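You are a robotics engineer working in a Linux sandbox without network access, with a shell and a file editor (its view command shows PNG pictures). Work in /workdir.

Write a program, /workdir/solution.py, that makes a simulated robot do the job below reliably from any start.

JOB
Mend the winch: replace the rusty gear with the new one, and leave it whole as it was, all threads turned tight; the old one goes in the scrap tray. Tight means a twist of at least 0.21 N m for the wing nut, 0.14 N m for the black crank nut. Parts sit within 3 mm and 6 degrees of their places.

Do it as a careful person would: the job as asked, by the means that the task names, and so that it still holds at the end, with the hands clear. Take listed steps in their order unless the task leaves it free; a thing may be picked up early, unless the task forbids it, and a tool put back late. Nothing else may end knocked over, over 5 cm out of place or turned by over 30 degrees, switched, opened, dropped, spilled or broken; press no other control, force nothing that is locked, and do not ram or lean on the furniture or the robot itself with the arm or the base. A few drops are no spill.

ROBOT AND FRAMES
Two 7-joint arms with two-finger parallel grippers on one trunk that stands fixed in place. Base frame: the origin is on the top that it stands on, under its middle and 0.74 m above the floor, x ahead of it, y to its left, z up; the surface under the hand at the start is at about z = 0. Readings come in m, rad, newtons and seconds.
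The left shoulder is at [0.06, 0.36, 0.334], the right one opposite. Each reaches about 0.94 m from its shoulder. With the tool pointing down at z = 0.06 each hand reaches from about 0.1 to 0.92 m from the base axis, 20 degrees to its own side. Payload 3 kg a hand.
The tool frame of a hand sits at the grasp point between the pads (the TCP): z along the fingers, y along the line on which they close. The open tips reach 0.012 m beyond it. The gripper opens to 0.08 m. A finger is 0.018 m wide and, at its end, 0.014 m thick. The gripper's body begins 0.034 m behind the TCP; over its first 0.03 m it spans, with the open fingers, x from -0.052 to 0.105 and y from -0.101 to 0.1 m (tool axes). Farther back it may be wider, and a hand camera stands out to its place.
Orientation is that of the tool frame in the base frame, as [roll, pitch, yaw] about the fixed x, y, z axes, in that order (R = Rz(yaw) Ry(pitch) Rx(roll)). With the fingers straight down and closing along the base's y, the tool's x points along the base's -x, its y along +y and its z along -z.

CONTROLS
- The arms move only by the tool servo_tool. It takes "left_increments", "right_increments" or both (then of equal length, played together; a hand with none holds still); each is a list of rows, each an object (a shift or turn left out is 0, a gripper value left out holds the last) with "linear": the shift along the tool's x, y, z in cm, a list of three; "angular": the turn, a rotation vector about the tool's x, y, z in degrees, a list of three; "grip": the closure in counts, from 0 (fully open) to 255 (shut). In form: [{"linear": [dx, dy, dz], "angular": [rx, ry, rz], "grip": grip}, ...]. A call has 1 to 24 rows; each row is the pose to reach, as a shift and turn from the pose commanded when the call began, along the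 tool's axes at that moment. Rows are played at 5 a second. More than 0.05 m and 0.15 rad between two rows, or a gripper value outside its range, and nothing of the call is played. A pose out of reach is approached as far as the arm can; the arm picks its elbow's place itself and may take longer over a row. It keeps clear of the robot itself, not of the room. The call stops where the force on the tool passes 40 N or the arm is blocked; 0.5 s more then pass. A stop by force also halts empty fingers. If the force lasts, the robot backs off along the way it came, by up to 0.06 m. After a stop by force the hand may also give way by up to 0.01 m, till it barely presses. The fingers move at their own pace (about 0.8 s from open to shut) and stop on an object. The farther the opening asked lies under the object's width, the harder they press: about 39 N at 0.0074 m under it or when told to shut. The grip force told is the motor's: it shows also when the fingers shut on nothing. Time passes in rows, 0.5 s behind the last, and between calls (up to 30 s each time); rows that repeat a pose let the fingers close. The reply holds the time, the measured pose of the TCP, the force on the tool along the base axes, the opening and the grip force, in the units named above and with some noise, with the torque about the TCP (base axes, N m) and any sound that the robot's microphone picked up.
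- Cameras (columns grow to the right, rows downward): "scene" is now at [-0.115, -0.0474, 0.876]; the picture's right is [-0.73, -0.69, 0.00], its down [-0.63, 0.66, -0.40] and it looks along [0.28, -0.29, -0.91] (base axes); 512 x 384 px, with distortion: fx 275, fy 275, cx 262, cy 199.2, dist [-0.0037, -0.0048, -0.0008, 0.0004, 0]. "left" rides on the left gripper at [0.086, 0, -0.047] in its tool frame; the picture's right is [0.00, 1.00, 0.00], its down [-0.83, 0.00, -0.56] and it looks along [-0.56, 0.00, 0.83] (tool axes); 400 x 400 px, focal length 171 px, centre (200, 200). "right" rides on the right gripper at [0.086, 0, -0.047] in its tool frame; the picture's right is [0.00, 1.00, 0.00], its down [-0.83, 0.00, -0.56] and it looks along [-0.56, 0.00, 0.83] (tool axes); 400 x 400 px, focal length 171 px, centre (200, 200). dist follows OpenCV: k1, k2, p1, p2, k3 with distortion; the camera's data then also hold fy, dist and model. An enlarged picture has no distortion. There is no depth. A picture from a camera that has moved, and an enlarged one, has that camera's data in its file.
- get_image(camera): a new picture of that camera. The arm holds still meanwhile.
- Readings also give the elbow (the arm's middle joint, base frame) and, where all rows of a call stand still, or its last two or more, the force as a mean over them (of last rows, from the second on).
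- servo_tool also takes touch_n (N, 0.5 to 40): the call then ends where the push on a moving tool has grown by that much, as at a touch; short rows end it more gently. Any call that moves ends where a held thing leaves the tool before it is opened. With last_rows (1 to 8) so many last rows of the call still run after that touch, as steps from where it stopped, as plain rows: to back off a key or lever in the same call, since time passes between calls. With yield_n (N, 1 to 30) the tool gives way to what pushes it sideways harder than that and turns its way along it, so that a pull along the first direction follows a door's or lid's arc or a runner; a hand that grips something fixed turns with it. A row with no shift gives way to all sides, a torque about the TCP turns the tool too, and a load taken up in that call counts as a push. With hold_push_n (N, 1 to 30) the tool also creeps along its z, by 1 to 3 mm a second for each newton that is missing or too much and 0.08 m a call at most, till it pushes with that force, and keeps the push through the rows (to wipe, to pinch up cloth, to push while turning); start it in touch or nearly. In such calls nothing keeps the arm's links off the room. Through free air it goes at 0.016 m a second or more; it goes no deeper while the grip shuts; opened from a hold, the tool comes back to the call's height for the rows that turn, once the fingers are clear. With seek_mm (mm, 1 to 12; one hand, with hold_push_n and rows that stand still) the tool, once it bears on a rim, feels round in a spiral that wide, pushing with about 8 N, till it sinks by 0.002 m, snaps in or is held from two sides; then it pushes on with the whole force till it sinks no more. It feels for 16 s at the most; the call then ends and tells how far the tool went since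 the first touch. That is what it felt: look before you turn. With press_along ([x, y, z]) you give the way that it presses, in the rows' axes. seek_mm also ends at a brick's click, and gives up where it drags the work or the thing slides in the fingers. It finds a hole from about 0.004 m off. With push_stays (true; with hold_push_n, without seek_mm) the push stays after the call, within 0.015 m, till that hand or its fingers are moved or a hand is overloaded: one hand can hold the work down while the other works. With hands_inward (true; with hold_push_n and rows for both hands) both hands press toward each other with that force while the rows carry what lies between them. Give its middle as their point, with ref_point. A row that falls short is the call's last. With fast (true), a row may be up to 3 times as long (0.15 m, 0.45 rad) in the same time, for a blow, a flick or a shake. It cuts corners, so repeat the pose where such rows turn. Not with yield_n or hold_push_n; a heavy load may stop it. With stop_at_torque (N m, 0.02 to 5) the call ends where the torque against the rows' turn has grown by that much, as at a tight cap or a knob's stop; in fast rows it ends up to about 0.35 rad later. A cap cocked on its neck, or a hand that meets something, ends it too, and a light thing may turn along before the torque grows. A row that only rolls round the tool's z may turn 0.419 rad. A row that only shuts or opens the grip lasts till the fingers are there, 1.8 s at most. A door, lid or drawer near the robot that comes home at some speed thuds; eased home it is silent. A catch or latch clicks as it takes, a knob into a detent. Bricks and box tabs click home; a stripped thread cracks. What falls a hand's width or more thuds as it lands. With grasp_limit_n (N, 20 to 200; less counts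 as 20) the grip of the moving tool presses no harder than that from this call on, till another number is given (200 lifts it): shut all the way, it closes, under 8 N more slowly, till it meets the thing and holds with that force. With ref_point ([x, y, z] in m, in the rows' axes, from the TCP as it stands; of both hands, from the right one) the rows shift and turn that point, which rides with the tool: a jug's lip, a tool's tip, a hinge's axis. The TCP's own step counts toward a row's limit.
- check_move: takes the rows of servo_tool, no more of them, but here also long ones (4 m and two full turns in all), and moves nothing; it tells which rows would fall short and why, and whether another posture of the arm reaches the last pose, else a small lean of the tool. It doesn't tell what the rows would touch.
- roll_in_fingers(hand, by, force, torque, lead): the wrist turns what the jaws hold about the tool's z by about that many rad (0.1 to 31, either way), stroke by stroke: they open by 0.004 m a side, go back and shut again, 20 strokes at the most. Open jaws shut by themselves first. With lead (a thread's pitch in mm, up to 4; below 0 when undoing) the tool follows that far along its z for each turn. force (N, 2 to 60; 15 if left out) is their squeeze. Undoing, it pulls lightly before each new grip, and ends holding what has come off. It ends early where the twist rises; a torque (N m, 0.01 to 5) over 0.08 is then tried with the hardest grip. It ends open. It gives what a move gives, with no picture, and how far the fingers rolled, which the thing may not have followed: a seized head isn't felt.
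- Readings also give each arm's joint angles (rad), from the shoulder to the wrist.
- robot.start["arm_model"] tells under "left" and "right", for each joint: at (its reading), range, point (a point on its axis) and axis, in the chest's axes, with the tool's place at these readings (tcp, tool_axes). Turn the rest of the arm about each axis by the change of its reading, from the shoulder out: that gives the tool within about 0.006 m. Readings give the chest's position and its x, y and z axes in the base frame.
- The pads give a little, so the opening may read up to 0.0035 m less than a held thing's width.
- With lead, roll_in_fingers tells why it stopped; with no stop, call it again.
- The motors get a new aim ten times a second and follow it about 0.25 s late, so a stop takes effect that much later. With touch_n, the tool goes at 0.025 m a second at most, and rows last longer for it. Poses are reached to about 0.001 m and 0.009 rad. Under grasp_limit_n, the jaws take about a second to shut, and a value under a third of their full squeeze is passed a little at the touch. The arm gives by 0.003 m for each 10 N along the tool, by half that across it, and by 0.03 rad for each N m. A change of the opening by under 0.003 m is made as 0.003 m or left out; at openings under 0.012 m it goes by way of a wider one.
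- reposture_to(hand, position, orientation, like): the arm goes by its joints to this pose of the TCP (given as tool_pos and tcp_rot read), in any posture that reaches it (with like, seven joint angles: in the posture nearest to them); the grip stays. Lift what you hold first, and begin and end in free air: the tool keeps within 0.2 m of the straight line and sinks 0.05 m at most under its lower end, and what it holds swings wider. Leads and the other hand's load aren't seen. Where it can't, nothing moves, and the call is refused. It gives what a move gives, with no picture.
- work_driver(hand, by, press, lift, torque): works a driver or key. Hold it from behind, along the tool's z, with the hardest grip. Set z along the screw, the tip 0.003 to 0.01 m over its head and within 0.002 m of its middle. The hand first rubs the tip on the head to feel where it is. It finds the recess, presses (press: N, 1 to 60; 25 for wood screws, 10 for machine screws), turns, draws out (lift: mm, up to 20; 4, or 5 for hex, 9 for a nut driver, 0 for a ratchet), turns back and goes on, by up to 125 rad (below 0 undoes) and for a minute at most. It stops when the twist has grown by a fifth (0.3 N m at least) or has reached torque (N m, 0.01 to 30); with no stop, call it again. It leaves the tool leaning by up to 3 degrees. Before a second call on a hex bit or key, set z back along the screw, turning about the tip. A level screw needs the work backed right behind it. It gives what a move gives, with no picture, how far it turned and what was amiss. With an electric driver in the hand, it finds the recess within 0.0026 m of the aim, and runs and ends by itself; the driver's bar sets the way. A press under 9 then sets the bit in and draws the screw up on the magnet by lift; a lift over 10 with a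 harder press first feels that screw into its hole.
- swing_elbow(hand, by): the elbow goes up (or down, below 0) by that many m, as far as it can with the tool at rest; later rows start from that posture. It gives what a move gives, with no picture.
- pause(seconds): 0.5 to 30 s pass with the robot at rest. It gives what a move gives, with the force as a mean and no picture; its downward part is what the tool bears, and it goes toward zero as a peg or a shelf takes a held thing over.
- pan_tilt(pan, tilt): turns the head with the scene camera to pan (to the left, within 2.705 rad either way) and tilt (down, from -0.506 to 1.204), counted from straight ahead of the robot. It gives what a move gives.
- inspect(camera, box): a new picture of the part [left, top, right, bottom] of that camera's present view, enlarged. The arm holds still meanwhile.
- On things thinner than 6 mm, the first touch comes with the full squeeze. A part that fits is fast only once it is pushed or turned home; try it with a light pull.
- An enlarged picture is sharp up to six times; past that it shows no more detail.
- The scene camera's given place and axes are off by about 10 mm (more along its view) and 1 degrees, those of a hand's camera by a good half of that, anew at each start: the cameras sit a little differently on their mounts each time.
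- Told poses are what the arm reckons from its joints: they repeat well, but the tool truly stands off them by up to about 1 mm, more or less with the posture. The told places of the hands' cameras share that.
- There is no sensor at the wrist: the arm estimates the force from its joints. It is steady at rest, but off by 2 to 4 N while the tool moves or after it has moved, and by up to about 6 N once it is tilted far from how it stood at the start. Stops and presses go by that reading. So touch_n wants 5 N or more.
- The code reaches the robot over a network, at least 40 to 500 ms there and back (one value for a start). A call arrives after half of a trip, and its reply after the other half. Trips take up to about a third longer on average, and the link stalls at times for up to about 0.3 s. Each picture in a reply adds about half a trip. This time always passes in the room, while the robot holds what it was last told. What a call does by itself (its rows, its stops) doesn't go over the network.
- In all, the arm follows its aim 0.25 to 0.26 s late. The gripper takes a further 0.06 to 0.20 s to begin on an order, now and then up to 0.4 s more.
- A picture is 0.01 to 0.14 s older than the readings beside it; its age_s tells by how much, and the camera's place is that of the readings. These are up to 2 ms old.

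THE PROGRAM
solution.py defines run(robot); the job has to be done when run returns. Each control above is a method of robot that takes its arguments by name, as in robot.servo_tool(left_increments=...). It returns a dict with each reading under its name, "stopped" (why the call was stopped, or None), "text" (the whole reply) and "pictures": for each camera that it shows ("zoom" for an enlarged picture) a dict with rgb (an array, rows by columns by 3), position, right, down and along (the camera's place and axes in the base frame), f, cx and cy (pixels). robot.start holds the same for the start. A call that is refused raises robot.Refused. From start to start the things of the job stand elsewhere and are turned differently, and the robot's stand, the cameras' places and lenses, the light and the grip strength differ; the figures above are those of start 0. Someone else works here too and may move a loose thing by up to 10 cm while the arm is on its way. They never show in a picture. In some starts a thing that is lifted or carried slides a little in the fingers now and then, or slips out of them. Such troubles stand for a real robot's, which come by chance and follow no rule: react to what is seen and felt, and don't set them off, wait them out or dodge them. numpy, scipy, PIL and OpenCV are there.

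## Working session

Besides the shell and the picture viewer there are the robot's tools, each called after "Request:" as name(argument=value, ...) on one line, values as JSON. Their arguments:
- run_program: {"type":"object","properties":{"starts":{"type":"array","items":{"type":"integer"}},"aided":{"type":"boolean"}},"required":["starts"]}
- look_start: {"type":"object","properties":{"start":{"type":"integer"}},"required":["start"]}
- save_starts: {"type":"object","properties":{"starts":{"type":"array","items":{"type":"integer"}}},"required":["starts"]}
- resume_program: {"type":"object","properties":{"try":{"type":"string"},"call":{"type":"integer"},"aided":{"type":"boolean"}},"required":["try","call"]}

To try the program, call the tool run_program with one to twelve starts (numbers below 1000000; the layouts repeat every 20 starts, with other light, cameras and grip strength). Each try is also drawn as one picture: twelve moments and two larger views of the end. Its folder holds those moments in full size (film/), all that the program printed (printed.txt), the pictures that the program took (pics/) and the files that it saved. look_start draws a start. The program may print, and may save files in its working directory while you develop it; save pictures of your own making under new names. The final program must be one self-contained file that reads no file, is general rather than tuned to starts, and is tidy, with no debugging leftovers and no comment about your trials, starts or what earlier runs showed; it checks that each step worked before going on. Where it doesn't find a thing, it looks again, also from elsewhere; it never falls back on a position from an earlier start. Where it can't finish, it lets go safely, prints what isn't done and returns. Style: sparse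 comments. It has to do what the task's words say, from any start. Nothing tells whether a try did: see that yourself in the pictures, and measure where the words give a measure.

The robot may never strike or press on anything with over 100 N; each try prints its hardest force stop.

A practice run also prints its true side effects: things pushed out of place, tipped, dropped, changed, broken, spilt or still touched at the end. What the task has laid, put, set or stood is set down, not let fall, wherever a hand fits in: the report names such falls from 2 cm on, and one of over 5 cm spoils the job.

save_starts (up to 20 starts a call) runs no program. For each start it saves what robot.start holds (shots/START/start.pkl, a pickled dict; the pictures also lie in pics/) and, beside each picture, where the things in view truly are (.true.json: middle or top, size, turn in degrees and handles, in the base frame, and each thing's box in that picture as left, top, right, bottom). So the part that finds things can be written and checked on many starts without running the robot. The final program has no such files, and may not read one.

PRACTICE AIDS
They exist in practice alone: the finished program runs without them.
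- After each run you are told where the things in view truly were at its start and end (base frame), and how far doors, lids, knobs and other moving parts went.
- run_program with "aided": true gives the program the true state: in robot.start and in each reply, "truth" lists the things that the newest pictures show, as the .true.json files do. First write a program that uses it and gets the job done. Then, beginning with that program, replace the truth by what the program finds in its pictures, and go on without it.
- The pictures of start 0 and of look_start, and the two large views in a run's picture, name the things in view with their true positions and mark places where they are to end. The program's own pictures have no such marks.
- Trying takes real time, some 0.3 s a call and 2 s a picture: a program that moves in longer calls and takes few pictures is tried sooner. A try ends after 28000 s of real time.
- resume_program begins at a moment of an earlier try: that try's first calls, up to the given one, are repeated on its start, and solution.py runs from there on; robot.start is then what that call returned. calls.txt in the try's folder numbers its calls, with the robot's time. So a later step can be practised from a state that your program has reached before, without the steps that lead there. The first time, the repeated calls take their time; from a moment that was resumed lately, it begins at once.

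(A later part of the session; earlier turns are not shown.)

```bash
cd /workdir && cat src/80_job.py
```

```text
STROKE = PI / 2  # the wrist turns a nut this far to either side of its middle


class Job(Hands):
    def __init__(self, robot):
        super().__init__(robot)
        self.arm = None  # the arm that works on the winch

    def plan_slide(self, places, costs):
        """The easiest arm, hold and place to slide the winch to."""
        winch, overlap, foot, options = self.winch, self.bench.overlap, self.winch.outline()[::6], []
        near, wide = self.heights(winch, margin=0), self.heights(winch, margin=0.035)
        for hold, arm in itertools.product(winch.holds(), self.arms):
            start, ends = winch.pose @ hold, places @ hold
            total = costs + winch.effort(places, hold) + 3 * (arm.strain(start) + arm.strain(ends)) + 0.02 * abs(arm.wrist(start))
            for k in (total + 3 * overlap(wide, ends, BODY).clip(0)).argsort()[:60]:
                way = winch.sweep(places[k], hold)
                if overlap(near, way, foot).max() < 0.002 and overlap(near, way @ hold, BODY).max() < 0:
                    tight = overlap(wide, way, foot).max().clip(0) + overlap(wide, way @ hold, BODY).max().clip(0)
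                    options.append((total[k] + 3 * tight, arm, hold, way))
        for _, arm, hold, way in sorted(options, key=lambda option: option[0])[:80]:
            if self.feasible(arm, arm.strain(way @ hold).max(), way[2::2] @ hold, way[0] @ hold):
                return arm, hold, way[-1]
        raise Stuck('the winch cannot be moved to where it is needed')

    def slide_winch(self, places, costs):
        winch = self.winch
        arm, hold, place = self.plan_slide(places, costs)
        hold = self.grasp(arm, winch, hold)
        arm.held = winch
        arm.follow(winch.sweep(place, hold) @ hold, 0.005, 0.03)
        self.release(arm)
        self.sight(arm, winch)
        if norm((winch.pose - place)[:2, 3]) > 0.015 or abs(heading(inverse(place) @ winch.pose)) > 0.15:
            raise Setback('the winch did not follow the hand')

    def make_room(self):
        """Chooses the arm for the work; a winch that stands too near the robot is slid clear of it."""
        now = self.winch.pose
        pins = np.array([[-STUD, 0, 0], [STUD, 0, 0], [SPINDLE, 0, 0]])
        swept = np.concatenate([pin + 0.11 * circle(16) + 0.105 * Z for pin in pins])

        def awkward(arm, places):
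            crowding = arm.crowding(pins @ places[:, :3, :3].transpose(0, 2, 1) + places[:, None, :3, 3]).max(1)
            return crowding + self.bench.overlap(self.heights(self.winch, margin=0.005), places, swept).clip(0)

        def errands(arm):
            return sum(0.01 * (arm.crowding(thing.pose[:3, 3]) > 0.01) for thing in (self.new, self.tray))

        self.arm = min(self.arms, key=lambda arm: awkward(arm, now[None])[0] + errands(arm))
        if awkward(self.arm, now[None])[0] > 0.015:
            places = np.array([moved(T, shift) for T in turned(now, np.linspace(-1.2, 1.2, 13)) for shift in grid(0.25, 0.0125)])
            places = places[np.min([arm.crowding(places[:, :3, 3]) for arm in self.arms], 0) < 0.01]
            costs = np.min([20 * awkward(arm, places) + errands(arm) for arm in self.arms], 0) + np.linalg.norm((places - now)[:, :3, 3], axis=1)
            costs += 20 * self.bench.overlap(self.heights(self.winch, margin=0.025), places, self.winch.outline()[::6]).clip(0)
            self.slide_winch(places, costs)
            self.arm = min(self.arms, key=lambda arm: awkward(arm, self.winch.pose[None])[0] + errands(arm))

    def put_back(self):
        off = inverse(self.origin) @ self.winch.pose
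        if norm(off[:2, 3]) > 0.025 or abs(heading(off)) > 0.3:
            misses = grid(0.01, 0.005, (X, Y, 10 * Z))
            self.slide_winch(np.array([self.origin @ level([x, y, 0], yaw) for x, y, yaw in misses]), abs(misses) @ [3, 3, 0.3])

    def calibrate(self):
        """Fits the camera's mount and the winch to close pictures from three sides."""
        arm, winch, views, poses = self.arm, self.winch, [], []
        for wrist in (-1.7, 0, 1.7):
            self.travel(arm, arm.over(winch.pose[:3, 3] + 0.15 * Z, wrist), 0.04)
            views.append(arm.look(np.r_[winch.corners(), apply(arm.at, fingertips(arm.width))], 0.02))
            self.trace(views[-1], winch)
            poses.append(fit(views[-1:], winch.shape, winch.pose, (0.01, 0.01, 0.01, 0.03, 0.03, 0.2)))
        if max(norm((T - poses[0])[:3, 3]) for T in poses) > 0.015:
            raise Setback('the winch has moved')
        T = reconcile(views, winch.shape, poses)
        arm.mount.error[:3] += T[2, 3] * arm.mount.told[2, :3]
        winch.pose = level(T[:3, 3] * [1, 1, 0], heading(T))
        for part in [self.crank] + self.wings:
            self.trace_fitted(views[-1], part)
        self.crank.seat = winch.fitted[self.crank]

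    def on_axis(self, nut, wrist, height):
        """The tool's pose on a nut that stands that high over its seat."""
        return self.arm.over(apply(self.winch.pose @ nut.seat, nut.grip + height * Z), wrist)

    def spiral(self, nut, start, end, swing, lift=0.0):
        """Poses that turn the hand about the nut's axis and follow its thread."""
        wrists = np.linspace(start, end, 1 + min(24, max(1, math.ceil(abs(end - start) / swing))))[1:]
        return [self.on_axis(nut, wrist, nut.height(wrist - start) + lift) for wrist in wrists]

    def note(self, nut, angle, wrist):
        nut.undone += angle
        seat = inverse(self.winch.pose) @ self.on_axis(nut, wrist, nut.height()) @ inverse(hand(nut.grip, 0))
        self.winch.take(nut, seat)

    def turn_nut(self, nut, start, end, swing=0.32, **options):
        """Turns a nut with the fingers as they are; gives the wrist's angle reached, and whether the twist stopped it."""
        arm = self.arm
        lead = math.copysign(nut.play * (arm.width > nut.width + 0.005), end - start)
        stopped = arm.play(self.spiral(nut, arm.wrist(arm.goal), end + lead, swing), **options)
        reached = np.clip(arm.wrist(arm.goal) - lead, min(start, end), max(start, end))
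        self.note(nut, reached - start, reached)
        if stopped and 'torque' not in stopped:
            raise Setback('the hand was stopped on the %s' % nut.name)
        return reached, bool(stopped)

    def regrip(self, nut, start, end):
        """Lets the nut go, turns back and takes it again for driving."""
        arm, height = self.arm, nut.height()
        rows = [(wrist, 0) for wrist in np.linspace(arm.wrist(arm.goal), start, 3)[1:]]
        rows += [(wrist, nut.hop) for wrist in np.linspace(start, end, 9)]
        rows += [(end, share * nut.hop) for share in (0.6, 0.3, 0, 0)]
        poses = [self.on_axis(nut, wrist, height + above) for wrist, above in rows]
        stopped = arm.play(poses, {1: nut.opening, len(rows) - 1: nut.driving})
        if stopped or (arm.at - arm.goal)[2, 3] > 0.002 and arm.force[2] > 4 or not (nut.driving or arm.grips(nut.width)):
            raise Setback('the fingers missed the %s' % nut.name)

    def comes_off(self):
        """Tells by a light pull whether the nut in the fingers is free."""
        arm = self.arm
        start, z = arm.goal, arm.at[2, 3]
        for height in (0.003, 0.005):
            arm.play([moved(start, (z - start[2, 3] + height) * Z)] * 2)
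            if arm.at[2, 3] - z < height - 0.002:
                arm.play([start])
                return False
        return True

    def grasp_nut(self, nut, wrist):
        """Takes a nut on its thread with the wrist as near to that angle as it goes; gives the angle."""
        arm, holds = self.arm, nut.holds()
        angles = [arm.wrist(self.where(nut) @ hold) for hold in holds]
        self.grasp(arm, nut, holds[np.argmin([abs(angle - wrist) + 10 * (abs(angle) > 2.4) for angle in angles])])
        return arm.wrist(arm.at)

    def unscrew(self, nut):
        """Runs a nut up its thread, and keeps hold of it for the last turn."""
        arm = self.arm
        wrist = self.grasp_nut(nut, -STROKE)
        while nut.undone < 2 * THREAD:
            self.turn_nut(nut, wrist, STROKE)
            if nut.undone > 0.9 * THREAD and arm.grips(nut.width) and self.comes_off():
                nut.in_hand = inverse(hand(nut.grip, 0))
                return self.lift(arm, nut)
            if nut.driving and nut.undone + PI > 0.9 * THREAD:
                arm.jaws(nut.opening + 0.005)
                wrist = self.grasp_nut(nut, -STROKE)
            else:
                wrist = -STROKE
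                self.regrip(nut, STROKE, wrist)
        raise Stuck('the %s does not come off' % nut.name)

    def take_off(self, part):
        if isinstance(part, Nut) and part in self.winch.fitted:
            self.unscrew(part)
        if part in self.winch.fitted or self.arm.held:
            self.park(part, [self.arm], [self.arm])

    def in_tray(self, part):
        return part in self.loose() and (abs(apply(inverse(self.tray.pose) @ part.pose, part.shape.corners()))[:, :2] < [0.078, 0.063]).all()

    def tray_plan(self, arms, anyhow):
        shifts, anyhow = grid(0.03, 0.015) * [1.5, 1, 1], anyhow or self.old.fallen()
        stance = self.old.stances(anyhow)[0]
        places = np.array([self.tray.pose @ level(shift + 0.004 * Z, yaw) @ stance for shift in shifts for yaw in np.arange(12) * PI / 6])
        return self.choose(self.old, places, np.repeat(np.linalg.norm(shifts, axis=1), 12), arms, anyhow)

    def scrap(self):
        """Takes the rusty gear to the tray, by way of the bench if one hand can't do it."""
        old, tray = self.old, self.tray
        if self.in_tray(old):
            return
        plan = self.tray_plan([self.arm], False)
        if not plan and (old in self.winch.fitted or self.arm.held):
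            self.park(old, [self.arm], {self.arm, min(self.arms, key=lambda arm: arm.crowding(tray.pose[:3, 3]))})
        plan = plan or self.tray_plan(self.arms, True)
        if not plan:
            self.park(old, self.arms, self.arms)
            raise Setback('the scrap tray is hard to reach')
        arm, place = plan[0], inverse(tray.pose) @ self.take_up(old, plan)
        self.travel(arm, moved(tray.pose @ place, 0.05 * Z) @ inverse(old.in_hand))
        self.trace(arm.look(tray.corners(), 0.025), tray)
        self.set_down(arm, tray.pose @ place)
        if not self.in_tray(old):
            raise Setback('the rusty gear is not in the tray')

    def fetch(self, part, seats):
        """Picks a part up; gives the one of these seats that suits the wrist best."""
        for _ in range(5):
            places = np.array([self.winch.pose @ seat for seat in seats])
            plan = not part.fallen() and self.choose(part, places, np.zeros(len(places)), [self.arm], seats=True)
            if plan and plan[0] is self.arm:
                return inverse(self.winch.pose) @ self.take_up(part, plan)
            self.park(part, self.arms, [self.arm] if self.arm.crowding(self.where(part)[:3, 3]) < 0.01 else self.arms)
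        raise Stuck('the %s cannot be taken in the way it has to be fitted' % part.name)

    def align(self, part, seat, height):
        """Brings the held part that high over its seat, after a look at both."""
        arm, winch = self.arm, self.winch

        def over(above):
            return winch.pose @ moved(seat, (height + above) * Z) @ inverse(part.in_hand)

        aside = 0.1 * winch.pose[:3, 1] * (part is self.plate)  # the plate would hide the winch
        self.travel(arm, min((moved(over(0.022), sign * aside) for sign in (-1, 1)), key=lambda T: arm.strain(T) + 0.1 * T[0, 3]))
        self.trace(arm.look(winch.corners(), 0.025), winch)
        self.go(arm, over(0.022))
        if self.trace_held(arm):
            arm.move(over(0.022))
        if max(arm.lower(over(0.01)), arm.lower(over(0))) > 0.003:
            self.start_over(part, 'met something over the winch')

    def start_over(self, part, reason):
        """Takes the held part back to the bench, to be gripped afresh."""
        self.lift(self.arm, part)
        self.park(part, [self.arm], [self.arm])
        raise Setback('the %s %s' % (part.name, reason))

    def push_home(self, part, place):
        """Lowers the held part onto its place. Where it catches, it is rubbed round under a light push, then tried a little turned."""
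        arm = self.arm
        sizes = np.r_[np.linspace(0.001, 0.003, 21), 0.002, 0, 0]
        shifts = sizes[:, None] * [turn(0.75 * k * Z)[0] for k in range(24)]
        homes = [place @ level(0 * Z, k * 0.0006 / part.lever) @ inverse(part.in_hand) for k in (0, 1, -1, 2, -2, 0)]
        for home, following in zip(homes, homes[1:]):
            for rubbed in (False, True):
                if arm.lower(moved(home, -0.004 * Z)) < 0.006:
                    if home is not homes[0]:
                        arm.play([homes[0]])
                    return
                if not rubbed:
                    arm.play([moved(arm.goal, shift) for shift in shifts], hold_push_n=4)
                    arm.goal = moved(arm.goal, (arm.at - arm.goal)[2, 3] * Z)
                arm.rise(arm.at[2, 3] + 0.002)
            arm.follow([moved(following, (arm.goal - following)[2, 3] * Z)])
        self.start_over(part, 'does not go home')

    def is_home(self, part):
        return part in self.winch.fitted and (self.winch.fitted[part] - part.seat)[2, 3] < 0.003

    def put_on(self, part):
        arm, winch = self.arm, self.winch
        seat = level(part.seat[:3, 3], heading(self.crank.seat) if part in (self.crank, self.new) else 0)
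        if self.is_home(part) and abs(wrap(heading(winch.fitted[part]) - heading(seat), part.period)) < 0.08:
            return
        seat = self.fetch(part, turned(seat, np.arange(0, 6, part.period)))
        self.align(part, seat, PIN_TOP + 0.002 - seat[2, 3])
        self.push_home(part, winch.pose @ seat)
        self.release(arm)
        winch.take(part, seat)
        self.sight(arm, part)
        if not self.is_home(part):
            raise Setback('the %s is not home' % part.name)

    def start_thread(self, nut):
        """Sets a nut on its thread and gives it the first half turn."""
        arm = self.arm
        nut.undone = THREAD
        self.fetch(nut, turned(nut.seat, np.arange(0, 6, nut.period or PI / 6)))
        hold = hand(nut.grip, hand_yaw(inverse(nut.in_hand)))
        self.align(nut, inverse(self.winch.pose) @ self.on_axis(nut, STROKE, 0) @ inverse(hold), nut.height() + 0.004)
        skew = inverse(nut.in_hand @ hold)
        lift = arm.lower(self.on_axis(nut, STROKE, 0) @ skew, 5) - nut.height() - 0.001
        arm.play([T @ skew for T in self.spiral(nut, STROKE, STROKE, 1, lift) + self.spiral(nut, STROKE, -STROKE, 0.2, lift)])
        if self.comes_off():
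            self.start_over(nut, 'did not catch the thread')
        arm.held = None
        self.note(nut, -2 * STROKE, -STROKE)

    def square_up(self, nut, wrist):
        """Shuts the fingers flat on a nut that stands at that angle of the wrist."""
        arm = self.arm
        if abs(arm.wrist(arm.goal) - wrist) > 0.02:
            arm.play(self.spiral(nut, arm.wrist(arm.goal), wrist, 0.2))
        arm.jaws(0)
        if not arm.grips(nut.width + 0.002):
            raise Setback('the fingers missed the %s' % nut.name)

    def twist(self, nut):
        """How hard the fingers twist the nut: the change of the wrist's reading as they let go."""
        arm = self.arm
        arm.rest()
        loaded = arm.twist
        arm.jaws(nut.opening + 0.005)
        arm.rest()
        return loaded - arm.twist

    def screw_on(self, nut):
        """Runs a nut down its thread, and tightens it in small steps until the measured twist is ample."""
        arm, wanted = self.arm, nut.tight + 0.12
        if nut in self.winch.fitted and nut.undone > THREAD - STROKE:
            self.unscrew(nut)
        if nut in self.winch.fitted:
            wrist = self.grasp_nut(nut, STROKE)
            arm.jaws(nut.driving)
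        else:
            self.start_thread(nut)
            wrist = -STROKE
        twists, stopped = [0.0], False
        while min(twists[-2:]) < wanted and twists[-1] < wanted + 0.12:
            if nut.undone < -THREAD / 2:
                raise Stuck('the %s does not get tight' % nut.name)
            if wrist < 0.1 - STROKE:
                self.regrip(nut, wrist, wrist + PI)
                wrist += PI
            if nut.undone > 0.5 and twists[-1] < 0.1 and not stopped:
                if arm.width > nut.opening + 0.002:
                    arm.jaws(nut.driving)
                wrist, stopped = self.turn_nut(nut, wrist, max(wrist - nut.undone + 0.3, -STROKE), stop_at_torque=0.45)
            else:
                self.square_up(nut, wrist)
                step = 0.05 if stopped else 0.04 + 0.5 * (wanted - np.clip(twists[-1], 0, wanted))
                wrist, stopped = self.turn_nut(nut, wrist, wrist - step, 0.06)
                twists.append(self.twist(nut))
        arm.rise(arm.goal[2, 3] + 0.03)
        if nut.undone > THREAD / 3:
            self.unscrew(nut)
            self.start_over(nut, 'jammed on its thread')

    def steps(self):
        """What is to be done, in order: the words for it, the method and its arguments."""
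        steps = [('find the things', self.survey), ('make room', self.make_room), ('measure the winch', self.calibrate)]
        steps += [('take the %s off' % part.name, self.take_off, part) for part in self.stack[::-1]]
        steps += [('scrap the rusty gear', self.scrap)]
        steps += [('fit the %s' % part.name, self.screw_on if isinstance(part, Nut) else self.put_on, part) for part in [self.new] + self.stack]
        return steps + [('put the winch back', self.put_back), ('clear the hands', self.make_way)]

    def recover(self):
        """Gets the hands clear, and finds what was lost."""
        for arm in self.arms:
            arm.goal = arm.at
            if arm.held is self.winch or not arm.held and arm.at[2, 3] < OVER:
                arm.let_go(0.006)
                arm.retreat(OVER + 0.02)
            elif arm.held:
                self.lift(arm, arm.held)
        for thing in self.loose():
            if thing.lost:
                self.find(thing)

    def do(self, step, *parts):
        for attempt in range(8):
            try:
                if attempt:
                    self.recover()
                return step(*parts)
            except (Setback, self.robot.Refused) as trouble:
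                print('Trying again:', trouble)
        raise Stuck('too many setbacks')

    def give_up(self):
        """Puts down what the hands hold, and takes them away."""
        for arm in self.arms:
            if arm.held not in (None, self.winch):
                with contextlib.suppress(Setback, Stuck, self.robot.Refused):
                    self.lift(arm, arm.held)
                    self.park(arm.held, [arm], [arm])
            with contextlib.suppress(Setback, self.robot.Refused):
                if arm.held:
                    arm.lower(moved(arm.goal, -arm.goal[2, 3] * Z))
                arm.let_go(GAP)
                arm.rise(HIGH)


def run(robot):
    job = Job(robot)
    steps = job.steps()
    for k, (_, *step) in enumerate(steps):
        try:
            job.do(*step)
        except Stuck as trouble:
            job.give_up()
            print('Stopped: %s. Not done: %s.' % (trouble, ', '.join(words for words, *_ in steps[k:])))
            return
    print('The winch is mended.')
```

```bash
cd /workdir && cat src/30_vision.py src/35_colour.py
```

```text
def sample(image, uv):
    """Bilinear values of image at an (n, k, 2) array of pixel places."""
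    uv = (uv - 0.5).astype(np.float32)
    return cv2.remap(image, uv[..., 0], uv[..., 1], cv2.INTER_LINEAR, borderMode=cv2.BORDER_REPLICATE)


class Mount:
    """Where a hand's camera sits on its tool: as told, and the measured correction."""

    def __init__(self, told):
        self.told, self.error = told, np.zeros(6)

    def true(self):
        return self.told @ pose(self.error[:3], turn(self.error[3:]))


def camera_pose(picture):
    axes = np.c_[picture['right'], picture['down'], picture['along']]
    return pose(picture['position'], Rotation.from_matrix(axes).as_matrix())


class View:
    """A picture with its camera; for a hand's camera also the tool's pose and its fingers."""

    def __init__(self, picture, mount=None, width=None, place=None):
        self.rgb = np.ascontiguousarray(picture['rgb'][:, :, :3])
        self.image = cv2.GaussianBlur(self.rgb.astype(np.float32), (0, 0), 0.8)
        self.size = np.array(self.rgb.shape[1::-1])
        self.f, self.centre = picture['f'], np.array([picture['cx'], picture['cy']])
        self.mount, self.told, self.fingers, self.maps = mount, camera_pose(picture), None, {}
        if mount:
            self.tool = self.told @ inverse(mount.told)
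            if place is not None:
                self.tool[:3, 3] = place
            if width is not None:
                self.fingers = finger_shape(width)

    def camera(self):
        return self.tool @ self.mount.true() if self.mount else self.told

    def project(self, points):
        c = apply(inverse(self.camera()), points)
        return self.f * c[..., :2] / np.maximum(c[..., 2:], 1e-3) + self.centre

    def on_level(self, uv, z):
        T = self.camera()
        rays = np.concatenate([(uv - self.centre) / self.f, np.ones(uv.shape[:-1] + (1,))], -1) @ T[:3, :3].T
        return T[:3, 3] + rays * ((z - T[2, 3]) / np.minimum(rays[..., 2:], -1e-3))

    def inside(self, uv, margin=3):
        return ((uv > margin) & (uv < self.size - margin)).all(-1)

    def visible(self, shape, T, others=()):
        """Visible edge points of a shape (its own axes), with their pixels and normals."""
        eye = self.camera()[:3, 3]
        points, tangents = shape.seen_from(apply(inverse(T), eye))
        world = apply(T, points)
        uv = self.project(world)
        along = self.project(apply(T, points + 1e-4 * tangents)) - uv
        keep = self.inside(uv)
        if self.fingers and shape is not self.fingers:
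            others = list(others) + [(self.fingers, self.tool)]
        for other, at in others:
            keep &= ~other.hides(apply(inverse(at), world), apply(inverse(at), eye))
        return points[keep], uv[keep], unit(along[keep])[:, ::-1] * [1, -1]

    def edges(self, uv, normals, reach):
        """The clearest edge near each pixel along its normal: offset and contrast."""
        steps = np.arange(-math.ceil(reach) - 1.5, math.ceil(reach) + 1.6, 0.5)
        line = uv[:, None] + steps[:, None] * normals[:, None]
        along = (normals[:, ::-1] * [1, -1])[:, None]
        values = sum(sample(self.image, line + k * along) for k in (-1.5, 0, 1.5)) / 3
        slope = np.linalg.norm(values[:, 4:] - values[:, :-4], axis=2)
        steps, rows = steps[2:-2], np.arange(len(uv))
        contrast = slope / (values[:, 2:-2].mean(2) + 30)
        peak = (slope[:, 1:-1] >= slope[:, :-2]) & (slope[:, 1:-1] > slope[:, 2:])
        merit = peak * np.sqrt(contrast[:, 1:-1].clip(0, 0.5)) * np.exp(-0.7 * (steps[1:-1] / reach) ** 2)
        best = merit.argmax(1) + 1
        a, b, c = (slope[rows, best + k] for k in (-1, 0, 1))
        offset = steps[best] + (0.25 * (a - c) / np.minimum(a - 2 * b + c, -1e-6)).clip(-0.5, 0.5)
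        return offset, contrast[rows, best] * peak[rows, best - 1]

    def ridges(self, radius):
        """Edge strength for eight directions of the normal, spread by radius pixels."""
        radius = max(1, round(radius))
        if radius not in self.maps:
            gx, gy = (cv2.Sobel(self.image, cv2.CV_32F, k, 1 - k) / 4 for k in (1, 0))
            light = self.image.mean(2) + 30
            slopes = [np.linalg.norm(math.cos(k * PI / 8) * gx + math.sin(k * PI / 8) * gy, axis=2) / light for k in range(8)]
            disc = cv2.getStructuringElement(cv2.MORPH_ELLIPSE, (2 * radius - 1,) * 2)
            strengths = [np.sqrt(((slopes[k] - 1.5 * slopes[k - 4] - 0.03) / 0.2).clip(0, 1)) for k in range(8)]
            maps = np.stack([cv2.GaussianBlur(cv2.dilate(s, disc), (0, 0), 0.3 + radius / 2) for s in strengths])
            maps[:, [0, -1]] = maps[:, :, [0, -1]] = 0
            self.maps[radius] = maps
        return self.maps[radius]

    def scale(self, point):
        """Pixels a metre at that point."""
        return self.f / max(0.03, apply(inverse(self.camera()), point)[2])

    def cover(self, shape, T):
        """Mask of the pixels that the shape fills."""
        mask = np.zeros(self.rgb.shape[:2], np.uint8)
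        for _, hull in shape.solids:
            corners = self.project(apply(T, hull)).clip(-5000, 5000)
            cv2.fillConvexPoly(mask, cv2.convexHull(corners.astype(np.int32)), 1)
        return mask > 0


def grid(span, step, axes=(X, Y)):
    ticks = np.arange(-round(span / step), round(span / step) + 1) * step
    return np.stack(np.meshgrid(*[ticks] * len(axes)), -1).reshape(-1, len(axes)) @ np.array(axes)


def search(views, shape, poses, shifts, step, others=()):
    """Each pose at its best shift, as (score, pose), the best first."""
    ranked = []
    for T in poses:
        total, count = np.zeros(len(shifts)), 1e-9
        for view in views:
            points, _, normals = view.visible(shape, T, others)
            if len(points) < 10:
                continue
            few = np.linspace(0, len(points) - 1, min(len(points), 200)).astype(int)
            bins = np.round(np.arctan2(normals[few, 1], normals[few, 0]) * 8 / PI).astype(int) % 8
            back = inverse(view.camera())
            c = (apply(back @ T, points[few]) + (shifts @ back[:3, :3].T)[:, None]).astype(np.float32)
            u, v = ((view.f * c[..., k] / c[..., 2] + view.centre[k]).clip(0, view.size[k] - 1).astype(int) for k in (0, 1))
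            total += view.ridges(0.7 * step * view.scale(T[:3, 3]))[bins, v, u].sum(1)
            count += len(few)
        best = total.argmax()
        ranked.append((total[best] / count, moved(T, shifts[best])))
    return sorted(ranked, key=lambda entry: -entry[0])


def edge_rows(view, shape, T, reach, others):
    """Pixel misfits of the edges, their weights, and their slopes by the pose and by the mount."""
    points, uv, normals = view.visible(shape, T, others)
    if not len(points):
        return np.zeros(0), np.zeros(0), np.zeros((0, 6)), np.zeros((0, 6))
    slack = max(1.0, view.scale(T[:3, 3]) * shape.roughness)
    offset, contrast = view.edges(uv, normals, reach * slack)
    camera, arms = view.camera(), points @ T[:3, :3].T
    c = apply(inverse(camera), arms + T[:3, 3])
    pull = view.f / c[:, 2:] * np.c_[normals, -(normals * c[:, :2]).sum(1) / c[:, 2]] / slack
    outer = pull @ camera[:3, :3].T
    trust = ((contrast - 0.03) / 0.1).clip(0, 1)
    return offset / slack, trust, np.c_[outer, np.cross(arms, outer)], -np.c_[pull, np.cross(c, pull)]


def support(views, shape, T, others=()):
    """The share of the shape's edges that the pictures show in place, each direction counting alike."""
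    rows = [edge_rows(view, shape, T, 1.5, others) for view in views]
    miss, trust, slopes, _ = (np.concatenate(column) for column in zip(*rows))
    ways = unit(slopes[:, :2])
    weights = 1 / (((ways @ ways.T) ** 8).sum(1) + 10)
    return weights @ (trust * np.exp(-(miss / 1.2) ** 2)) / max(weights.sum(), 1.5)


def fit(views, shape, T, spread, others=(), prior=None, axes=np.eye(3), mount=None, reaches=(5, 3, 2, 1.5, 1.5)):
    """Refines a pose on the edges; spread is its play about prior (shifts and turns along axes).
    With mount, that is corrected too, with the fingers as a second witness."""
    prior = T if prior is None else prior
    frame = np.kron(np.eye(2), axes)
    stiffness = np.zeros((12, 12))
    stiffness[:6, :6] = frame @ np.diag(np.array(spread, float) ** -2) @ frame.T
    stiffness[6:, 6:] = np.diag(np.repeat([0.01, 0.015], 3) ** -2 if mount else np.full(6, 1e18))
    for reach in reaches:
        rows = [edge_rows(view, shape, T, reach, others) for view in views] if shape else []
        for view in views if mount else ():
            miss, trust, by_pose, by_mount = edge_rows(view, view.fingers, view.tool, reach, ())
            rows.append((miss, trust, 0 * by_pose, by_mount))
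        miss, trust, by_pose, by_mount = (np.concatenate(column) for column in zip(*rows))
        slopes = np.c_[by_pose, by_mount]
        if not mount:
            trust = trust / math.sqrt(1 + trust.sum() / 4)  # neighbouring edges err alike
        off = np.r_[T[:3, 3] - prior[:3, 3], turn_vector(T[:3, :3] @ prior[:3, :3].T), mount.error if mount else np.zeros(6)]
        step = np.zeros(12)
        for _ in range(6):
            weighted = slopes.T * (trust / (1 + ((miss - slopes @ step) / (0.35 * reach)) ** 2) ** 2 / 2)
            step = np.linalg.solve(weighted @ slopes + stiffness, weighted @ miss - stiffness @ off)
        T = pose(T[:3, 3] + step[:3], turn(step[3:6]) @ T[:3, :3])
        if mount:
            mount.error = mount.error + step[6:]
    return T


def turned(T, angles, axis=Z):
    return [pose(T[:3, 3], turn(a * axis) @ T[:3, :3]) for a in angles]


def match(views, shape, poses, shifts, step, spread, others=(), axes=np.eye(3), tries=3):
    """The best supported pose near any of the poses, and its support."""
    fits = [fit(views, shape, T, spread, others, axes=axes) for _, T in search(views, shape, poses, shifts, step, others)[:tries]]
    return max(((T, support(views, shape, T, others)) for T in fits), key=lambda entry: entry[1])


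def sight_fingers(views):
    """Corrects a mount by the fingers alone, starting from the picture that shows them best."""
    mount, found = views[0].mount, []
    for view in views:
        mount.error = np.zeros(6)
        axes = view.camera()[:3, :3]
        for span, step in ((0.009, 0.0015), (0.002, 0.0005)):
            shifts = grid(span, step, axes.T * [[1.5], [1.5], [3]])
            T = search([view], view.fingers, [view.tool], shifts, 1.5 * step)[0][1]
            mount.error[:3] -= axes.T @ (T[:3, 3] - view.tool[:3, 3])
        fit([view], None, np.eye(4), np.ones(6), mount=mount)
        found.append((sum(support([each], each.fingers, each.tool) for each in views), mount.error))
    mount.error = max(found, key=lambda entry: entry[0])[1]
    fit(views, None, np.eye(4), np.ones(6), mount=mount, reaches=(2, 1.5))


def reconcile(views, shape, poses):
    """Corrects a mount until its pictures agree on one pose, given the pose that each shows."""
    mount, corners, T = views[0].mount, shape.corners()[::12], poses[0]
    tips = [apply(view.tool, fingertips(0.04)) for view in views]

    def pixels(poses):
        return np.concatenate([np.r_[view.project(apply(T, corners)), view.project(p) / 2] for view, T, p in zip(views, poses, tips)])

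    def misfit(x):
        mount.error = x[:6]
        return (pixels([T @ pose(x[6:9], turn(x[9:]))] * len(views)) - seen).ravel()

    seen = pixels(poses)
    x = least_squares(misfit, np.r_[mount.error, np.zeros(6)], x_scale=1e-3).x
    mount.error = x[:6]
    return fit(views, shape, T @ pose(x[6:9], turn(x[9:])), np.full(6, 0.01), mount=mount, reaches=(3, 2, 1.5, 1.5))


def colours(view):
    """Masks of the colours that matter, judged against the bench's wood."""
    logs = np.log(view.image + 8)
    red, blue, light = logs[..., 0] - logs[..., 1], logs[..., 2] - logs[..., 1], logs.mean(2)
    woody = (abs(red - 0.2) < 0.12) & (abs(blue + 0.37) < 0.16)
    usual = [np.median(c[woody]) for c in (red, blue, light)] if woody.mean() > 0.03 else (0.2, -0.37, 4.6)
    red, blue, light = red - usual[0], blue - usual[1], light - usual[2]
    pale = (abs(red + 0.17) < 0.12) & (blue > 0.17) & (blue < 0.56)
    return {'wood': (abs(red) < 0.08) & (abs(blue - 0.01) < 0.15),
            'blue': (red < -0.26) & (blue > 0.56),
            'gold': blue < -0.33,
            'red': (red > 0.38) & (blue > -0.15),
            'rust': (red > 0.12) & (blue > -0.05) & (light < -0.2),
            'black': (red < 0.05) & (blue > 0.1) & (blue < 0.6) & (light < -0.45),
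            'steel': pale & (light > -0.45)}


def blobs(view, colour, z, least, most):
    """The pixels in the middle of the patches of a colour, largest first, whose area (m2) at height z is in that range."""
    mask = cv2.morphologyEx(colours(view)[colour].astype(np.uint8), cv2.MORPH_CLOSE, np.ones((5, 5), np.uint8))
    _, _, stats, middles = cv2.connectedComponentsWithStats(mask)
    found = []
    for pixels, uv in sorted(zip(stats[1:, cv2.CC_STAT_AREA], middles[1:] + 0.5), key=lambda patch: -patch[0]):
        point = view.on_level(uv, z)
        if pixels > 5 and least < pixels / view.scale(point) ** 2 < most and -0.05 < point[0] < 0.7 and abs(point[1]) < 0.8:
            found.append(uv)
    return found


def colour_share(view, colour, shape, T):
    mask = view.cover(shape, T)
    return colours(view)[colour][mask].sum() / max(mask.sum(), 1)


class Bench:
    """A map of the bench from above. What isn't seen as bare wood is taken to rise steeply."""
    CELL, ORIGIN = 0.005, np.array([-0.15, -1.0])

    def __init__(self):
        x, y = np.meshgrid(np.arange(-0.15, 0.8, self.CELL), np.arange(-1.0, 1.0, self.CELL), indexing='ij')
        self.cells = np.stack([x, y, 0 * x], -1)
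        self.bare = np.zeros(x.shape, bool)

    def learn(self, *views):
        for view in views:
            uv = view.project(self.cells)
            wood = sample(colours(view)['wood'].astype(np.float32), uv.clip(-10, 2000)) > 0.5
            near = self.distance(view.camera()[:3, 3]) < 0.55
            self.bare |= cv2.morphologyEx((wood & near & view.inside(uv)).astype(np.uint8), cv2.MORPH_OPEN, np.ones((3, 3), np.uint8)) > 0

    def is_bare(self, point):
        return self.bare[self.distance(point) < 0.05].mean() > 0.8

    def distance(self, point):
        return np.linalg.norm(self.cells[..., :2] - point[:2], axis=2)

    def index(self, points):
        cells = np.round((points[..., :2] - self.ORIGIN) / self.CELL).astype(np.int32)
        return cells.clip(0, np.array(self.bare.shape, np.int32) - 1)

    def footprint(self, points, margin=0.0):
        mask = cv2.fillConvexPoly(np.zeros(self.bare.shape, np.uint8), cv2.convexHull(self.index(points)[:, ::-1].copy()), 1)
        return self.widened(mask, margin) > 0

    def widened(self, field, margin):
        return cv2.dilate(field, cv2.getStructuringElement(cv2.MORPH_ELLIPSE, (2 * round(margin / self.CELL) + 1,) * 2))

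    def strange(self):
        return cv2.morphologyEx((~self.bare).astype(np.uint8), cv2.MORPH_OPEN, np.ones((4, 4), np.uint8))

    def back(self):
        return np.flatnonzero(self.bare.sum(1) > 60).max(initial=0)

    def elbow_room(self):
        """How far each place is from the unknown things before the robot, and from what may lie along the back edge."""
        clutter = self.strange() * (self.cells[..., 0] > 0.2)
        clutter[max(self.back() - 20, 0):] = 1
        return cv2.distanceTransform(1 - clutter, cv2.DIST_L2, 5) * self.CELL

    def heights(self, things, margin):
        strange = self.strange()
        depth = cv2.dilate(cv2.distanceTransform(strange, cv2.DIST_L2, 5), np.ones((1, 25), np.uint8))
        behind = np.cumsum(strange * (self.cells[..., 0] > 0.2), 0)  # a thing may lean back over bare wood
        field = (self.CELL * np.maximum(2 * depth * strange, 2.8 * behind) - 0.0005).clip(None, 0.27).astype(np.float32)
        rear = np.maximum.accumulate(strange * (self.cells[..., 0] > self.cells[self.back(), 0, 0] - 0.15))
        field = np.maximum(field, np.where(cv2.dilate(rear, np.ones((1, 41), np.uint8)), 0.2, -1), dtype=np.float32)  # thin spouts overhang
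        field[self.back() + 1:] = 0.27  # a wall may rise behind the bench
        for shape, T in things:
            for _, hull in shape.solids:
                points = apply(T, hull)
                field[self.footprint(points) & (field < points[:, 2].max())] = points[:, 2].max()
        return self.widened(field, margin)

    def overlap(self, field, poses, points):
        """How deep the points reach into the field at each of the poses."""
        world = points @ poses[:, :3, :3].transpose(0, 2, 1) + poses[:, None, :3, 3]
        cells = self.index(world)
        return (field[cells[..., 0], cells[..., 1]] - world[..., 2]).max(1)
```

```bash
cd /workdir && cat dev/build.sh dev/log.py dev/resume.py dev/x_drop.py dev/sum.sh dev/brief.sh dev/st.py; cat /tmp/tests.py; cat /tmp/ed.py
```

```text
#!/bin/bash
# build.sh [extra files...]: src layers plus extras -> solution.py
cd /workdir; cat src/*.py "$@" > solution.py; python3 -m py_compile solution.py && wc -l solution.py


# ---- development tail: logging and checkpoints ----
import pickle as _pickle, os as _os, traceback as _tb, time as _time
np.set_printoptions(precision=2, suppress=True, linewidth=220)
RESUME = None


class _Log:
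    f = None
    calls = 0
    truth = {}
    pic = 0


def log(*a):
    if _Log.f is None:
        _Log.f = open('log.txt', 'w')
    print(*a, file=_Log.f, flush=True)


_print = print


def print(*a, **k):
    if 'file' not in k:
        log('!!', *a)
    _print(*a, **k)


def _pp(T):
    return '[%.1f %.1f %.1f] yaw %.1f lean %.1f' % (*(T[:3, 3] * 1000), math.degrees(heading(T)), math.degrees(lean(T)))


class _Proxy:
    def __init__(self, robot):
        self._r, self.start, self.Refused = robot, robot.start, robot.Refused

    def __getattr__(self, name):
        def call(**kw):
            r = getattr(self._r, name)(**kw)
            _Log.calls += 1
            side = 'left' if 'left_increments' in kw or kw.get('hand') == 'left' or kw.get('camera') == 'left' else 'right' if name != 'pause' else _Log.side
            _Log.side = side
            opts = {k: (len(v) if k.endswith('increments') else round(v, 3) if isinstance(v, float) else v) for k, v in kw.items()}
            if name == 'pause' and not _Log.every:
                _Log.reply = r
                return r
            s = '  #%d %s %s' % (_Log.calls, name, ' '.join('%s=%s' % (k[:5], v) for k, v in opts.items()))
            if name == 'check_move':
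                s += ' ' + r['text'][:160]
            elif side + '_tool_pos' in r and name not in ('inspect', 'get_image'):
                T = pose(r[side + '_tool_pos'], Rotation.from_euler('xyz', r[side + '_tcp_rot']).as_matrix())
                q = r[side + '_joint angles']
                s += ' t%.0f %s f%s tq %.2f w %.1f q3 %.2f q7 %.2f q2 %.2f ey %.2f' % (r['clock'], _pp(T @ FLIP), np.array(r[side + '_ft_force']).round(0), r[side + '_wrist_torque'][2], r[side + '_width'] * 1000, q[2], q[6], q[1], r[side + '_elbow'][1])
                if r['stopped']:
                    s += ' STOP ' + r['stopped'].replace('the force on the tool changed by as much as was asked', 'touch').replace("the commanded pose now lies on the row's line, as far along as the tool got", 'line').replace('stopped in ', '')[:150]
                s += ''.join(' | ' + l for l in r['text'].split('\n') if not l.startswith(('left', 'right', 'chest', 'head', 'clock', 'stopped', 'truth', 'stops so far')) and l.strip())[:200]
            log(s)
            job = _Log.job
            for arm in job.arms if job and name == 'servo_tool' else ():
                if arm.held and arm.side == side:
                    want = T @ arm.held.in_hand
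                    c = arm.held.shape.corners()
                    mid = apply(want, (c.min(0) + c.max(0)) / 2)
                    ts = [t for t in r.get('truth', []) if 'centre' in t and arm.held.name.split()[0] in t['name'] and arm.held.name.split()[-1] == t['name'].split()[-1]]
                    if ts:
                        t = min(ts, key=lambda t: norm(np.array(t['centre']) - mid))
                        d = T[:3, :3].T @ (np.array(t['centre']) - mid) * 1000
                        if norm(d) > 2.5 or abs(t['tilt'] - math.degrees(lean(want))) > 2:
                            log('        SLID?', t['name'], d.round(1), 'tilt', t['tilt'], 'vs %.1f' % math.degrees(lean(want)))
            seen = {}
            for t in r.get('truth', []):
                if 'centre' in t and any(k in t['name'] for k in ('winch', 'gear', 'nut', 'tray')):
                    seen.setdefault(t['name'], []).append(t)
            for n, ts in seen.items():
                now = ' & '.join('%s y%s t%s z%s' % (t['centre'], t['yaw'], t['tilt'], t['foot_top_z'][0]) for t in ts)
                if now != _Log.truth.get(n) and (name != 'servo_tool' or r['stopped'] or _Log.every):
                    _Log.truth[n] = now
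                    log('        T', n, now)
            return r
        return call


_Log.every, _Log.side, _Log.job = False, 'right', None
_match = match


def match(views, shape, poses, *a, **k):
    t = _time.time()
    T, q = _match(views, shape, poses, *a, **k)
    log('     match n%d %s q %.2f (%.1fs)' % (len(shape.edges), _pp(T), q, _time.time() - t))
    return T, q


_support = support


def support(views, shape, T, others=()):
    q = _support(views, shape, T, others)
    if __import__('sys')._getframe(1).f_code.co_name == 'trace_held':
        log('     nominal q %.2f' % q, _pp(T))
    return q


_reconcile = reconcile


def reconcile(views, shape, poses):
    T = _reconcile(views, shape, poses)
    log('     reconciled', _pp(T), ['%.2f/%.2f' % (_support([v], shape, T), _support([v], v.fingers, v.tool)) for v in views])
    return T


def _trace(cls, name):
    inner = getattr(cls, name)

    def outer(self, *a, **k):
        log('   >', name, *[x.name if isinstance(x, Thing) else x.side if isinstance(x, Arm) else '%.4f' % x if isinstance(x, float) else '' for x in a])
        before = name == 'trace_held' and a[0].held.in_hand
        r = inner(self, *a, **k)
        if name == 'trace_held':
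            h = inverse(a[0].held.in_hand) @ FLIP
            d = a[0].held.in_hand @ inverse(before)
            log('     hold', _pp(h), 'slid %s' % r, 'change', d[:3, 3] * 1000, np.degrees(turn_vector(d[:3, :3])), 'world', _pp(a[0].at @ a[0].held.in_hand))
        if name == 'twist':
            log('     twist %.2f at %.0f' % (r, math.degrees(a[0].undone)))
        if name == 'calibrate':
            log('     mount', self.arm.mount.error * 1000, _pp(self.winch.pose))
        if name == 'second_look':
            log('     second %.2f' % r[0], _pp(r[1]))
        if name in ('choose', 'plan_slide'):
            log('     plan', r and (r[0].side, _pp(r[1] @ FLIP), _pp(r[2])))
        return r
    setattr(cls, name, outer)


for _n in 'choose plan_slide grasp lift set_down trace_held trace_fitted align slide_winch park find recover push_home calibrate twist start_thread on_seat guesses second_look start_over give_up'.split():
    if hasattr(Job, _n):
        _trace(Job, _n)
_do = Job.do


def _state(job):
    import copy
    robot = job.robot
    job.robot = job.arms[0].robot = job.arms[1].robot = None
    mod = __import__('sys').modules
    try:
        return _dump(job)
    finally:
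        job.robot = job.arms[0].robot = job.arms[1].robot = robot


class _P(_pickle.Pickler):
    def persistent_id(self, o):
        if isinstance(o, type) and globals().get(o.__name__) is o and o.__name__ in ('Job', 'Arm', 'Mount', 'Bench', 'Shape', 'Thing', 'Part', 'Nut', 'Winch'):
            return o.__name__


class _U(_pickle.Unpickler):
    def persistent_load(self, n):
        return globals()[n]


def _dump(o):
    import io, zlib
    b = io.BytesIO()
    _P(b).dump(o)
    return zlib.compress(b.getvalue())


def _logged_do(self, step, *parts):
    _Log.step += 1
    _Log.job = self
    if _Log.step <= _Log.skip:
        return
    log('== step', _Log.step, step.__name__, *[p.name for p in parts], 'after call', _Log.calls)
    open('job%02d.bin' % _Log.step, 'wb').write(_state(self))
    return _do(self, step, *parts)


Job.do = _logged_do
_Log.step = _Log.skip = 0
_run, _init = run, Job.__init__


def _resumed_init(self, robot):
    import io, zlib
    self.__dict__.update(_U(io.BytesIO(zlib.decompress(RESUME[0]))).load().__dict__)
    self.robot = self.arms[0].robot = self.arms[1].robot = robot
    _Log.skip, _Log.calls = RESUME[1] - 1, RESUME[2]
    self.tray.shape = tray_shape()
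    for a, b in zip([self.old, self.new] + self.stack, [gear('rusty gear', 'rust'), gear('new gear', 'gold'), cover_plate(), wing_nut(-STUD), wing_nut(STUD), crank(), black_nut()]):
        a.__dict__.update({k: v for k, v in b.__dict__.items() if k not in ('pose', 'lost', 'seat', 'in_hand', 'undone')})
    for arm in self.arms:
        arm.bumps = 0
    self.shunned = []
    _Log.job = self


def run(robot):
    if RESUME:
        Job.__init__ = _resumed_init
    try:
        _run(_Proxy(robot))
    except Exception:
        log(_tb.format_exc())
        print(_tb.format_exc()[-600:])
    print('steps', _Log.step)
"""resume.py run step [extras...]: builds a solution that goes on from that step; prints the call to resume at."""
import sys, re, subprocess
run, step = sys.argv[1], int(sys.argv[2])
call = int(re.search(r'== step %d .*after call (\d+)' % step, open('/workdir/runs/%s/log.txt' % run).read())[1])
open('/tmp/resume_tail.py', 'w').write('\nRESUME = (%r, %d, %d)\n' % (open('/workdir/runs/%s/job%02d.bin' % (run, step), 'rb').read(), step, call))
subprocess.run(['/workdir/dev/build.sh', 'dev/log.py', '/tmp/resume_tail.py'] + sys.argv[3:])
print('resume', run, 'call', call)


def drop(job, part, height, tilt, where):
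    arm = job.arm
    plan = job.choose(part, *job.spots(part, [arm], [arm], False), [arm])
    job.take_up(part, plan)
    hold = inverse(part.in_hand)
    a = arm.over(np.array([*where, 0]) + (hold[2, 3] + height) * Z, np.clip(arm.wrist(arm.goal), -1, 1)) @ pose(R=turn(np.array(tilt, float)))
    job.travel(arm, moved(a, 0.03 * Y))
    a = moved(arm.goal, -0.03 * Y)
    part, arm.held = arm.held, None
    arm.play([moved(a, k * 0.015 * Y) for k in (2, 2, 1, 0, -1)], {1: arm.width + 0.008})
    part.pose, part.lost = arm.at @ part.in_hand, True


def mend(job, part):
    job.recover()
    log('   now', _pp(part.pose))
    job.fetch(part, turned(part.seat, np.arange(0, 6, part.period or 1)))
    job.park(part, [job.arm], [job.arm])


def run(robot):
    Job.__init__ = _resumed_init
    job = Job(_Proxy(robot))
    for k, (name, height, tilt, where) in enumerate(TESTS):
        part = eval('job.' + name)
        log('== step', k + 1, name, 'after call', _Log.calls)
        _Log.step = k + 1
        open('job%02d.bin' % _Log.step, 'wb').write(_state(job))
        if part.lost or part.fallen():
            continue
        try:
            drop(job, part, height, tilt, where)
            for attempt in range(6):
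                try:
                    mend(job, part)
                    print(k + 1, name, 'ok', _pp(part.pose))
                    break
                except (Setback, job.robot.Refused) as e:
                    print('setback', e)
        except (Stuck, Setback) as e:
            print(k + 1, name, 'FAILED', e)
            job.give_up()
            part.lost = True
        except Exception:
            print(_tb.format_exc()[-700:])
            return
#!/bin/bash
# sum.sh run-prefix: one block per run
for r in /workdir/runs/$1*; do
 echo "$(basename $r) tw: $(grep -E '^     twist|^== step' $r/log.txt | awk '/^==/{if(t)printf "%s ",t; t=""} /twist/{t=$2"@"$4} END{print t}') wig $(grep -c 'hold_=4' $r/log.txt) rep $(grep -c reposture $r/log.txt) slid $(grep -c 'slid True' $r/log.txt)/$(grep -c 'SLID?' $r/log.txt) short $(grep -c 'fall short' $r/log.txt) minq $(grep -A1 -E 'inspect' $r/log.txt | grep -oE 'q 0\.[0-9]+' | sort | head -3 | tr -d 'q' | tr '\n' ' ') $(grep -o 'hardest press.*' $r/log.txt | tail -1) $(grep -oE 'limit at [0-9]+ N' $r/log.txt | tr '\n' ' ')"
done
#!/bin/bash
# brief.sh run first [last]: plans, troubles, stops and truth of one part (P=regex)
W=400 /workdir/dev/show.sh $1 $2 ${3:-$2} | grep -E "^==|^!!|plan |second|now |STOP|SLID|slid True|fall short|> (find|grasp|set_down)|touch=8|T (${P:-xxx})" | sed -E 's/ tq [-0-9.]*//; s/ q7.* ey [-0-9.]*//; s/the commanded pose.*//' | awk '!(/^ T/ && $0==last){print} /^ T/{last=$0}' | cut -c1-${C:-150}
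import glob,json,sys,os,pickle,zlib,io
for _f in sorted(glob.glob('/workdir/src/*.py')):
    exec(compile(open(_f).read(),_f,'exec'),globals())
np.set_printoptions(precision=4,suppress=True,linewidth=200)
class _U(pickle.Unpickler):
    def persistent_load(self,n): return globals()[n]
def state(run,n):
    return _U(io.BytesIO(zlib.decompress(open('/workdir/runs/%s/job%02d.bin'%(run,n),'rb').read()))).load()
def loadpic(f):
    f=f.replace('.png','').replace('.json','')
    if not f.startswith('/'): f='/workdir/runs/'+f
    p=json.load(open(f+'.json')); p={k:(np.array(v) if isinstance(v,list) else v) for k,v in p.items()}
    p['rgb']=cv2.imread(f+'.png')[:,:,::-1].copy(); p['name']=f
    return p
def sheet(ims,cols,out='/tmp/m.png'):
    h=max(i.shape[0] for i in ims); w=max(i.shape[1] for i in ims)
    M=np.zeros((h*((len(ims)+cols-1)//cols),w*cols,3),np.uint8)
    for k,i in enumerate(ims): M[(k//cols)*h:(k//cols)*h+i.shape[0],(k%cols)*w:(k%cols)*w+i.shape[1]]=i
    cv2.imwrite(out,M[:,:,::-1])
def draw(v,items,sc=2,col=(0,255,0)):
    im=cv2.resize(v.rgb,None,fx=sc,fy=sc,interpolation=cv2.INTER_CUBIC)
    im=(255*(im/255.)**0.7).astype(np.uint8)
    for k,(s,T) in enumerate(items):
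        _,uv,n=v.visible(s,T,[o for j,o in enumerate(items) if j!=k])
        for u in uv: cv2.circle(im,(int((u[0]*sc-.5)*16),int((u[1]*sc-.5)*16)),16,col,-1,cv2.LINE_AA,4)
    return im
def pp(T): return '[%.1f %.1f %.1f] yaw %.1f lean %.1f' % (*(T[:3, 3] * 1000), math.degrees(heading(T)), math.degrees(lean(T)))
import re
def pictures(run):
    """call number -> (file, side, width, step)"""
    files=sorted((f for f in glob.glob('/workdir/runs/%s/pics/*.png'%run) if not os.path.basename(f).startswith('000')),key=lambda f:int(os.path.basename(f).split('_')[0]))
    out={}; at={}; w={'left':.08,'right':.08}; step=0; calls=[]
    for l in open('/workdir/runs/%s/log.txt'%run):
        if l.startswith('== step'): step=int(l.split()[2])
        m=re.match(r'  #(\d+) (\w+) (\w+)=(\w+)',l)
        if not m: continue
        if m[2]=='servo_tool':
            x=re.search(r' w ([-\d.]+)',l)
            if x: w[m[3].strip('_')]=float(x[1])/1000
            x=re.search(r' t\d+ \[(.*?)\]',l)
            if x: at[m[3].strip('_')]=np.array(x[1].split(),float)/1000
        if m[2] in('inspect','get_image'): calls.append((int(m[1]),m[4],w.get(m[4]),step,at.get(m[4])))
    for f,c in zip(files[len(files)-len(calls):],calls): out[c[0]]=(f,)+c[1:]
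    return out
def last_state(run):
    return state(run,int(sorted(glob.glob('/workdir/runs/%s/job*.bin'%run))[-1][-6:-4]))
def getview(run,call,job=None):
    f,side,w,step,at=pictures(run)[call]; job=job or last_state(run)
    return View(loadpic(f),[a for a in job.arms if a.side==side][0].mount,w,at)
Shape.roughness=0.00025
def rectify(v,T,a,b,px=0.0001,grid=0.005):
    xs=np.arange(a[0],a[1],px); ys=np.arange(b[0],b[1],px)
    P=np.stack(np.broadcast_arrays(xs[None],ys[:,None],0*xs[None]),-1)
    im=sample(v.rgb,v.project(apply(T,P))); im=(255*(im/255.)**0.6).astype(np.uint8); o=im.copy()
    for k in range(-100,100):
        x=int((k*grid-a[0])/px); y=int((k*grid-b[0])/px)
        cv2.line(o,(x,0),(x,len(ys)),(0,255,0) if k else (255,0,0),1); cv2.line(o,(0,y),(len(xs),y),(0,255,0) if k else (255,0,0),1)
    im=cv2.addWeighted(im,0.75,o,0.25,0)
    for k in range(-100,100,2):
        x=int((k*grid-a[0])/px); y=int((k*grid-b[0])/px)
        cv2.putText(im,'%g'%round(k*grid*1000),(x,12),0,0.4,(255,255,0)); cv2.putText(im,'%g'%round(k*grid*1000),(0,y),0,0.4,(255,255,0))
    return im
def fieldmap(f,marks=(),box=(-.05,.75,-.5,.5),sc=4):
    im=cv2.applyColorMap(((f+.005)/.15*255).clip(0,255).astype(np.uint8),cv2.COLORMAP_TURBO)[:,:,::-1]
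    im=cv2.resize(im,None,fx=sc,fy=sc,interpolation=cv2.INTER_NEAREST)
    def px(p): return int(((p[1]+1)/.005+.5)*sc),int(((p[0]+.15)/.005+.5)*sc)
    for p in marks: cv2.circle(im,px(p),2,(255,255,255),-1)
    (a,b),(c,d)=px((box[0],box[2])),px((box[1],box[3]))
    return im[b:d,a:c][::-1,::-1].copy()
TESTS = [('wings[0]', .04, (0, .7, 0), (.44, -.52)), ('new', .03, (0, .4, 0), (.44, -.52)), ('knob', .05, (0, .8, 0), (.42, .0)), ('crank', .05, (0, .7, 0), (.42, .0)),
         ('wings[1]', .07, (0, -.5, 0), (.42, .0))]
def sub(p, old, new, count=1):
    s=open(p).read()
    assert s.count(old)>=1, (p, old)
    open(p,'w').write(s.replace(old,new,count))
def between(p, a, b, new):
    s=open(p).read(); i=s.index(a); j=s.index(b,i)
    open(p,'w').write(s[:i]+new+s[j:])
```

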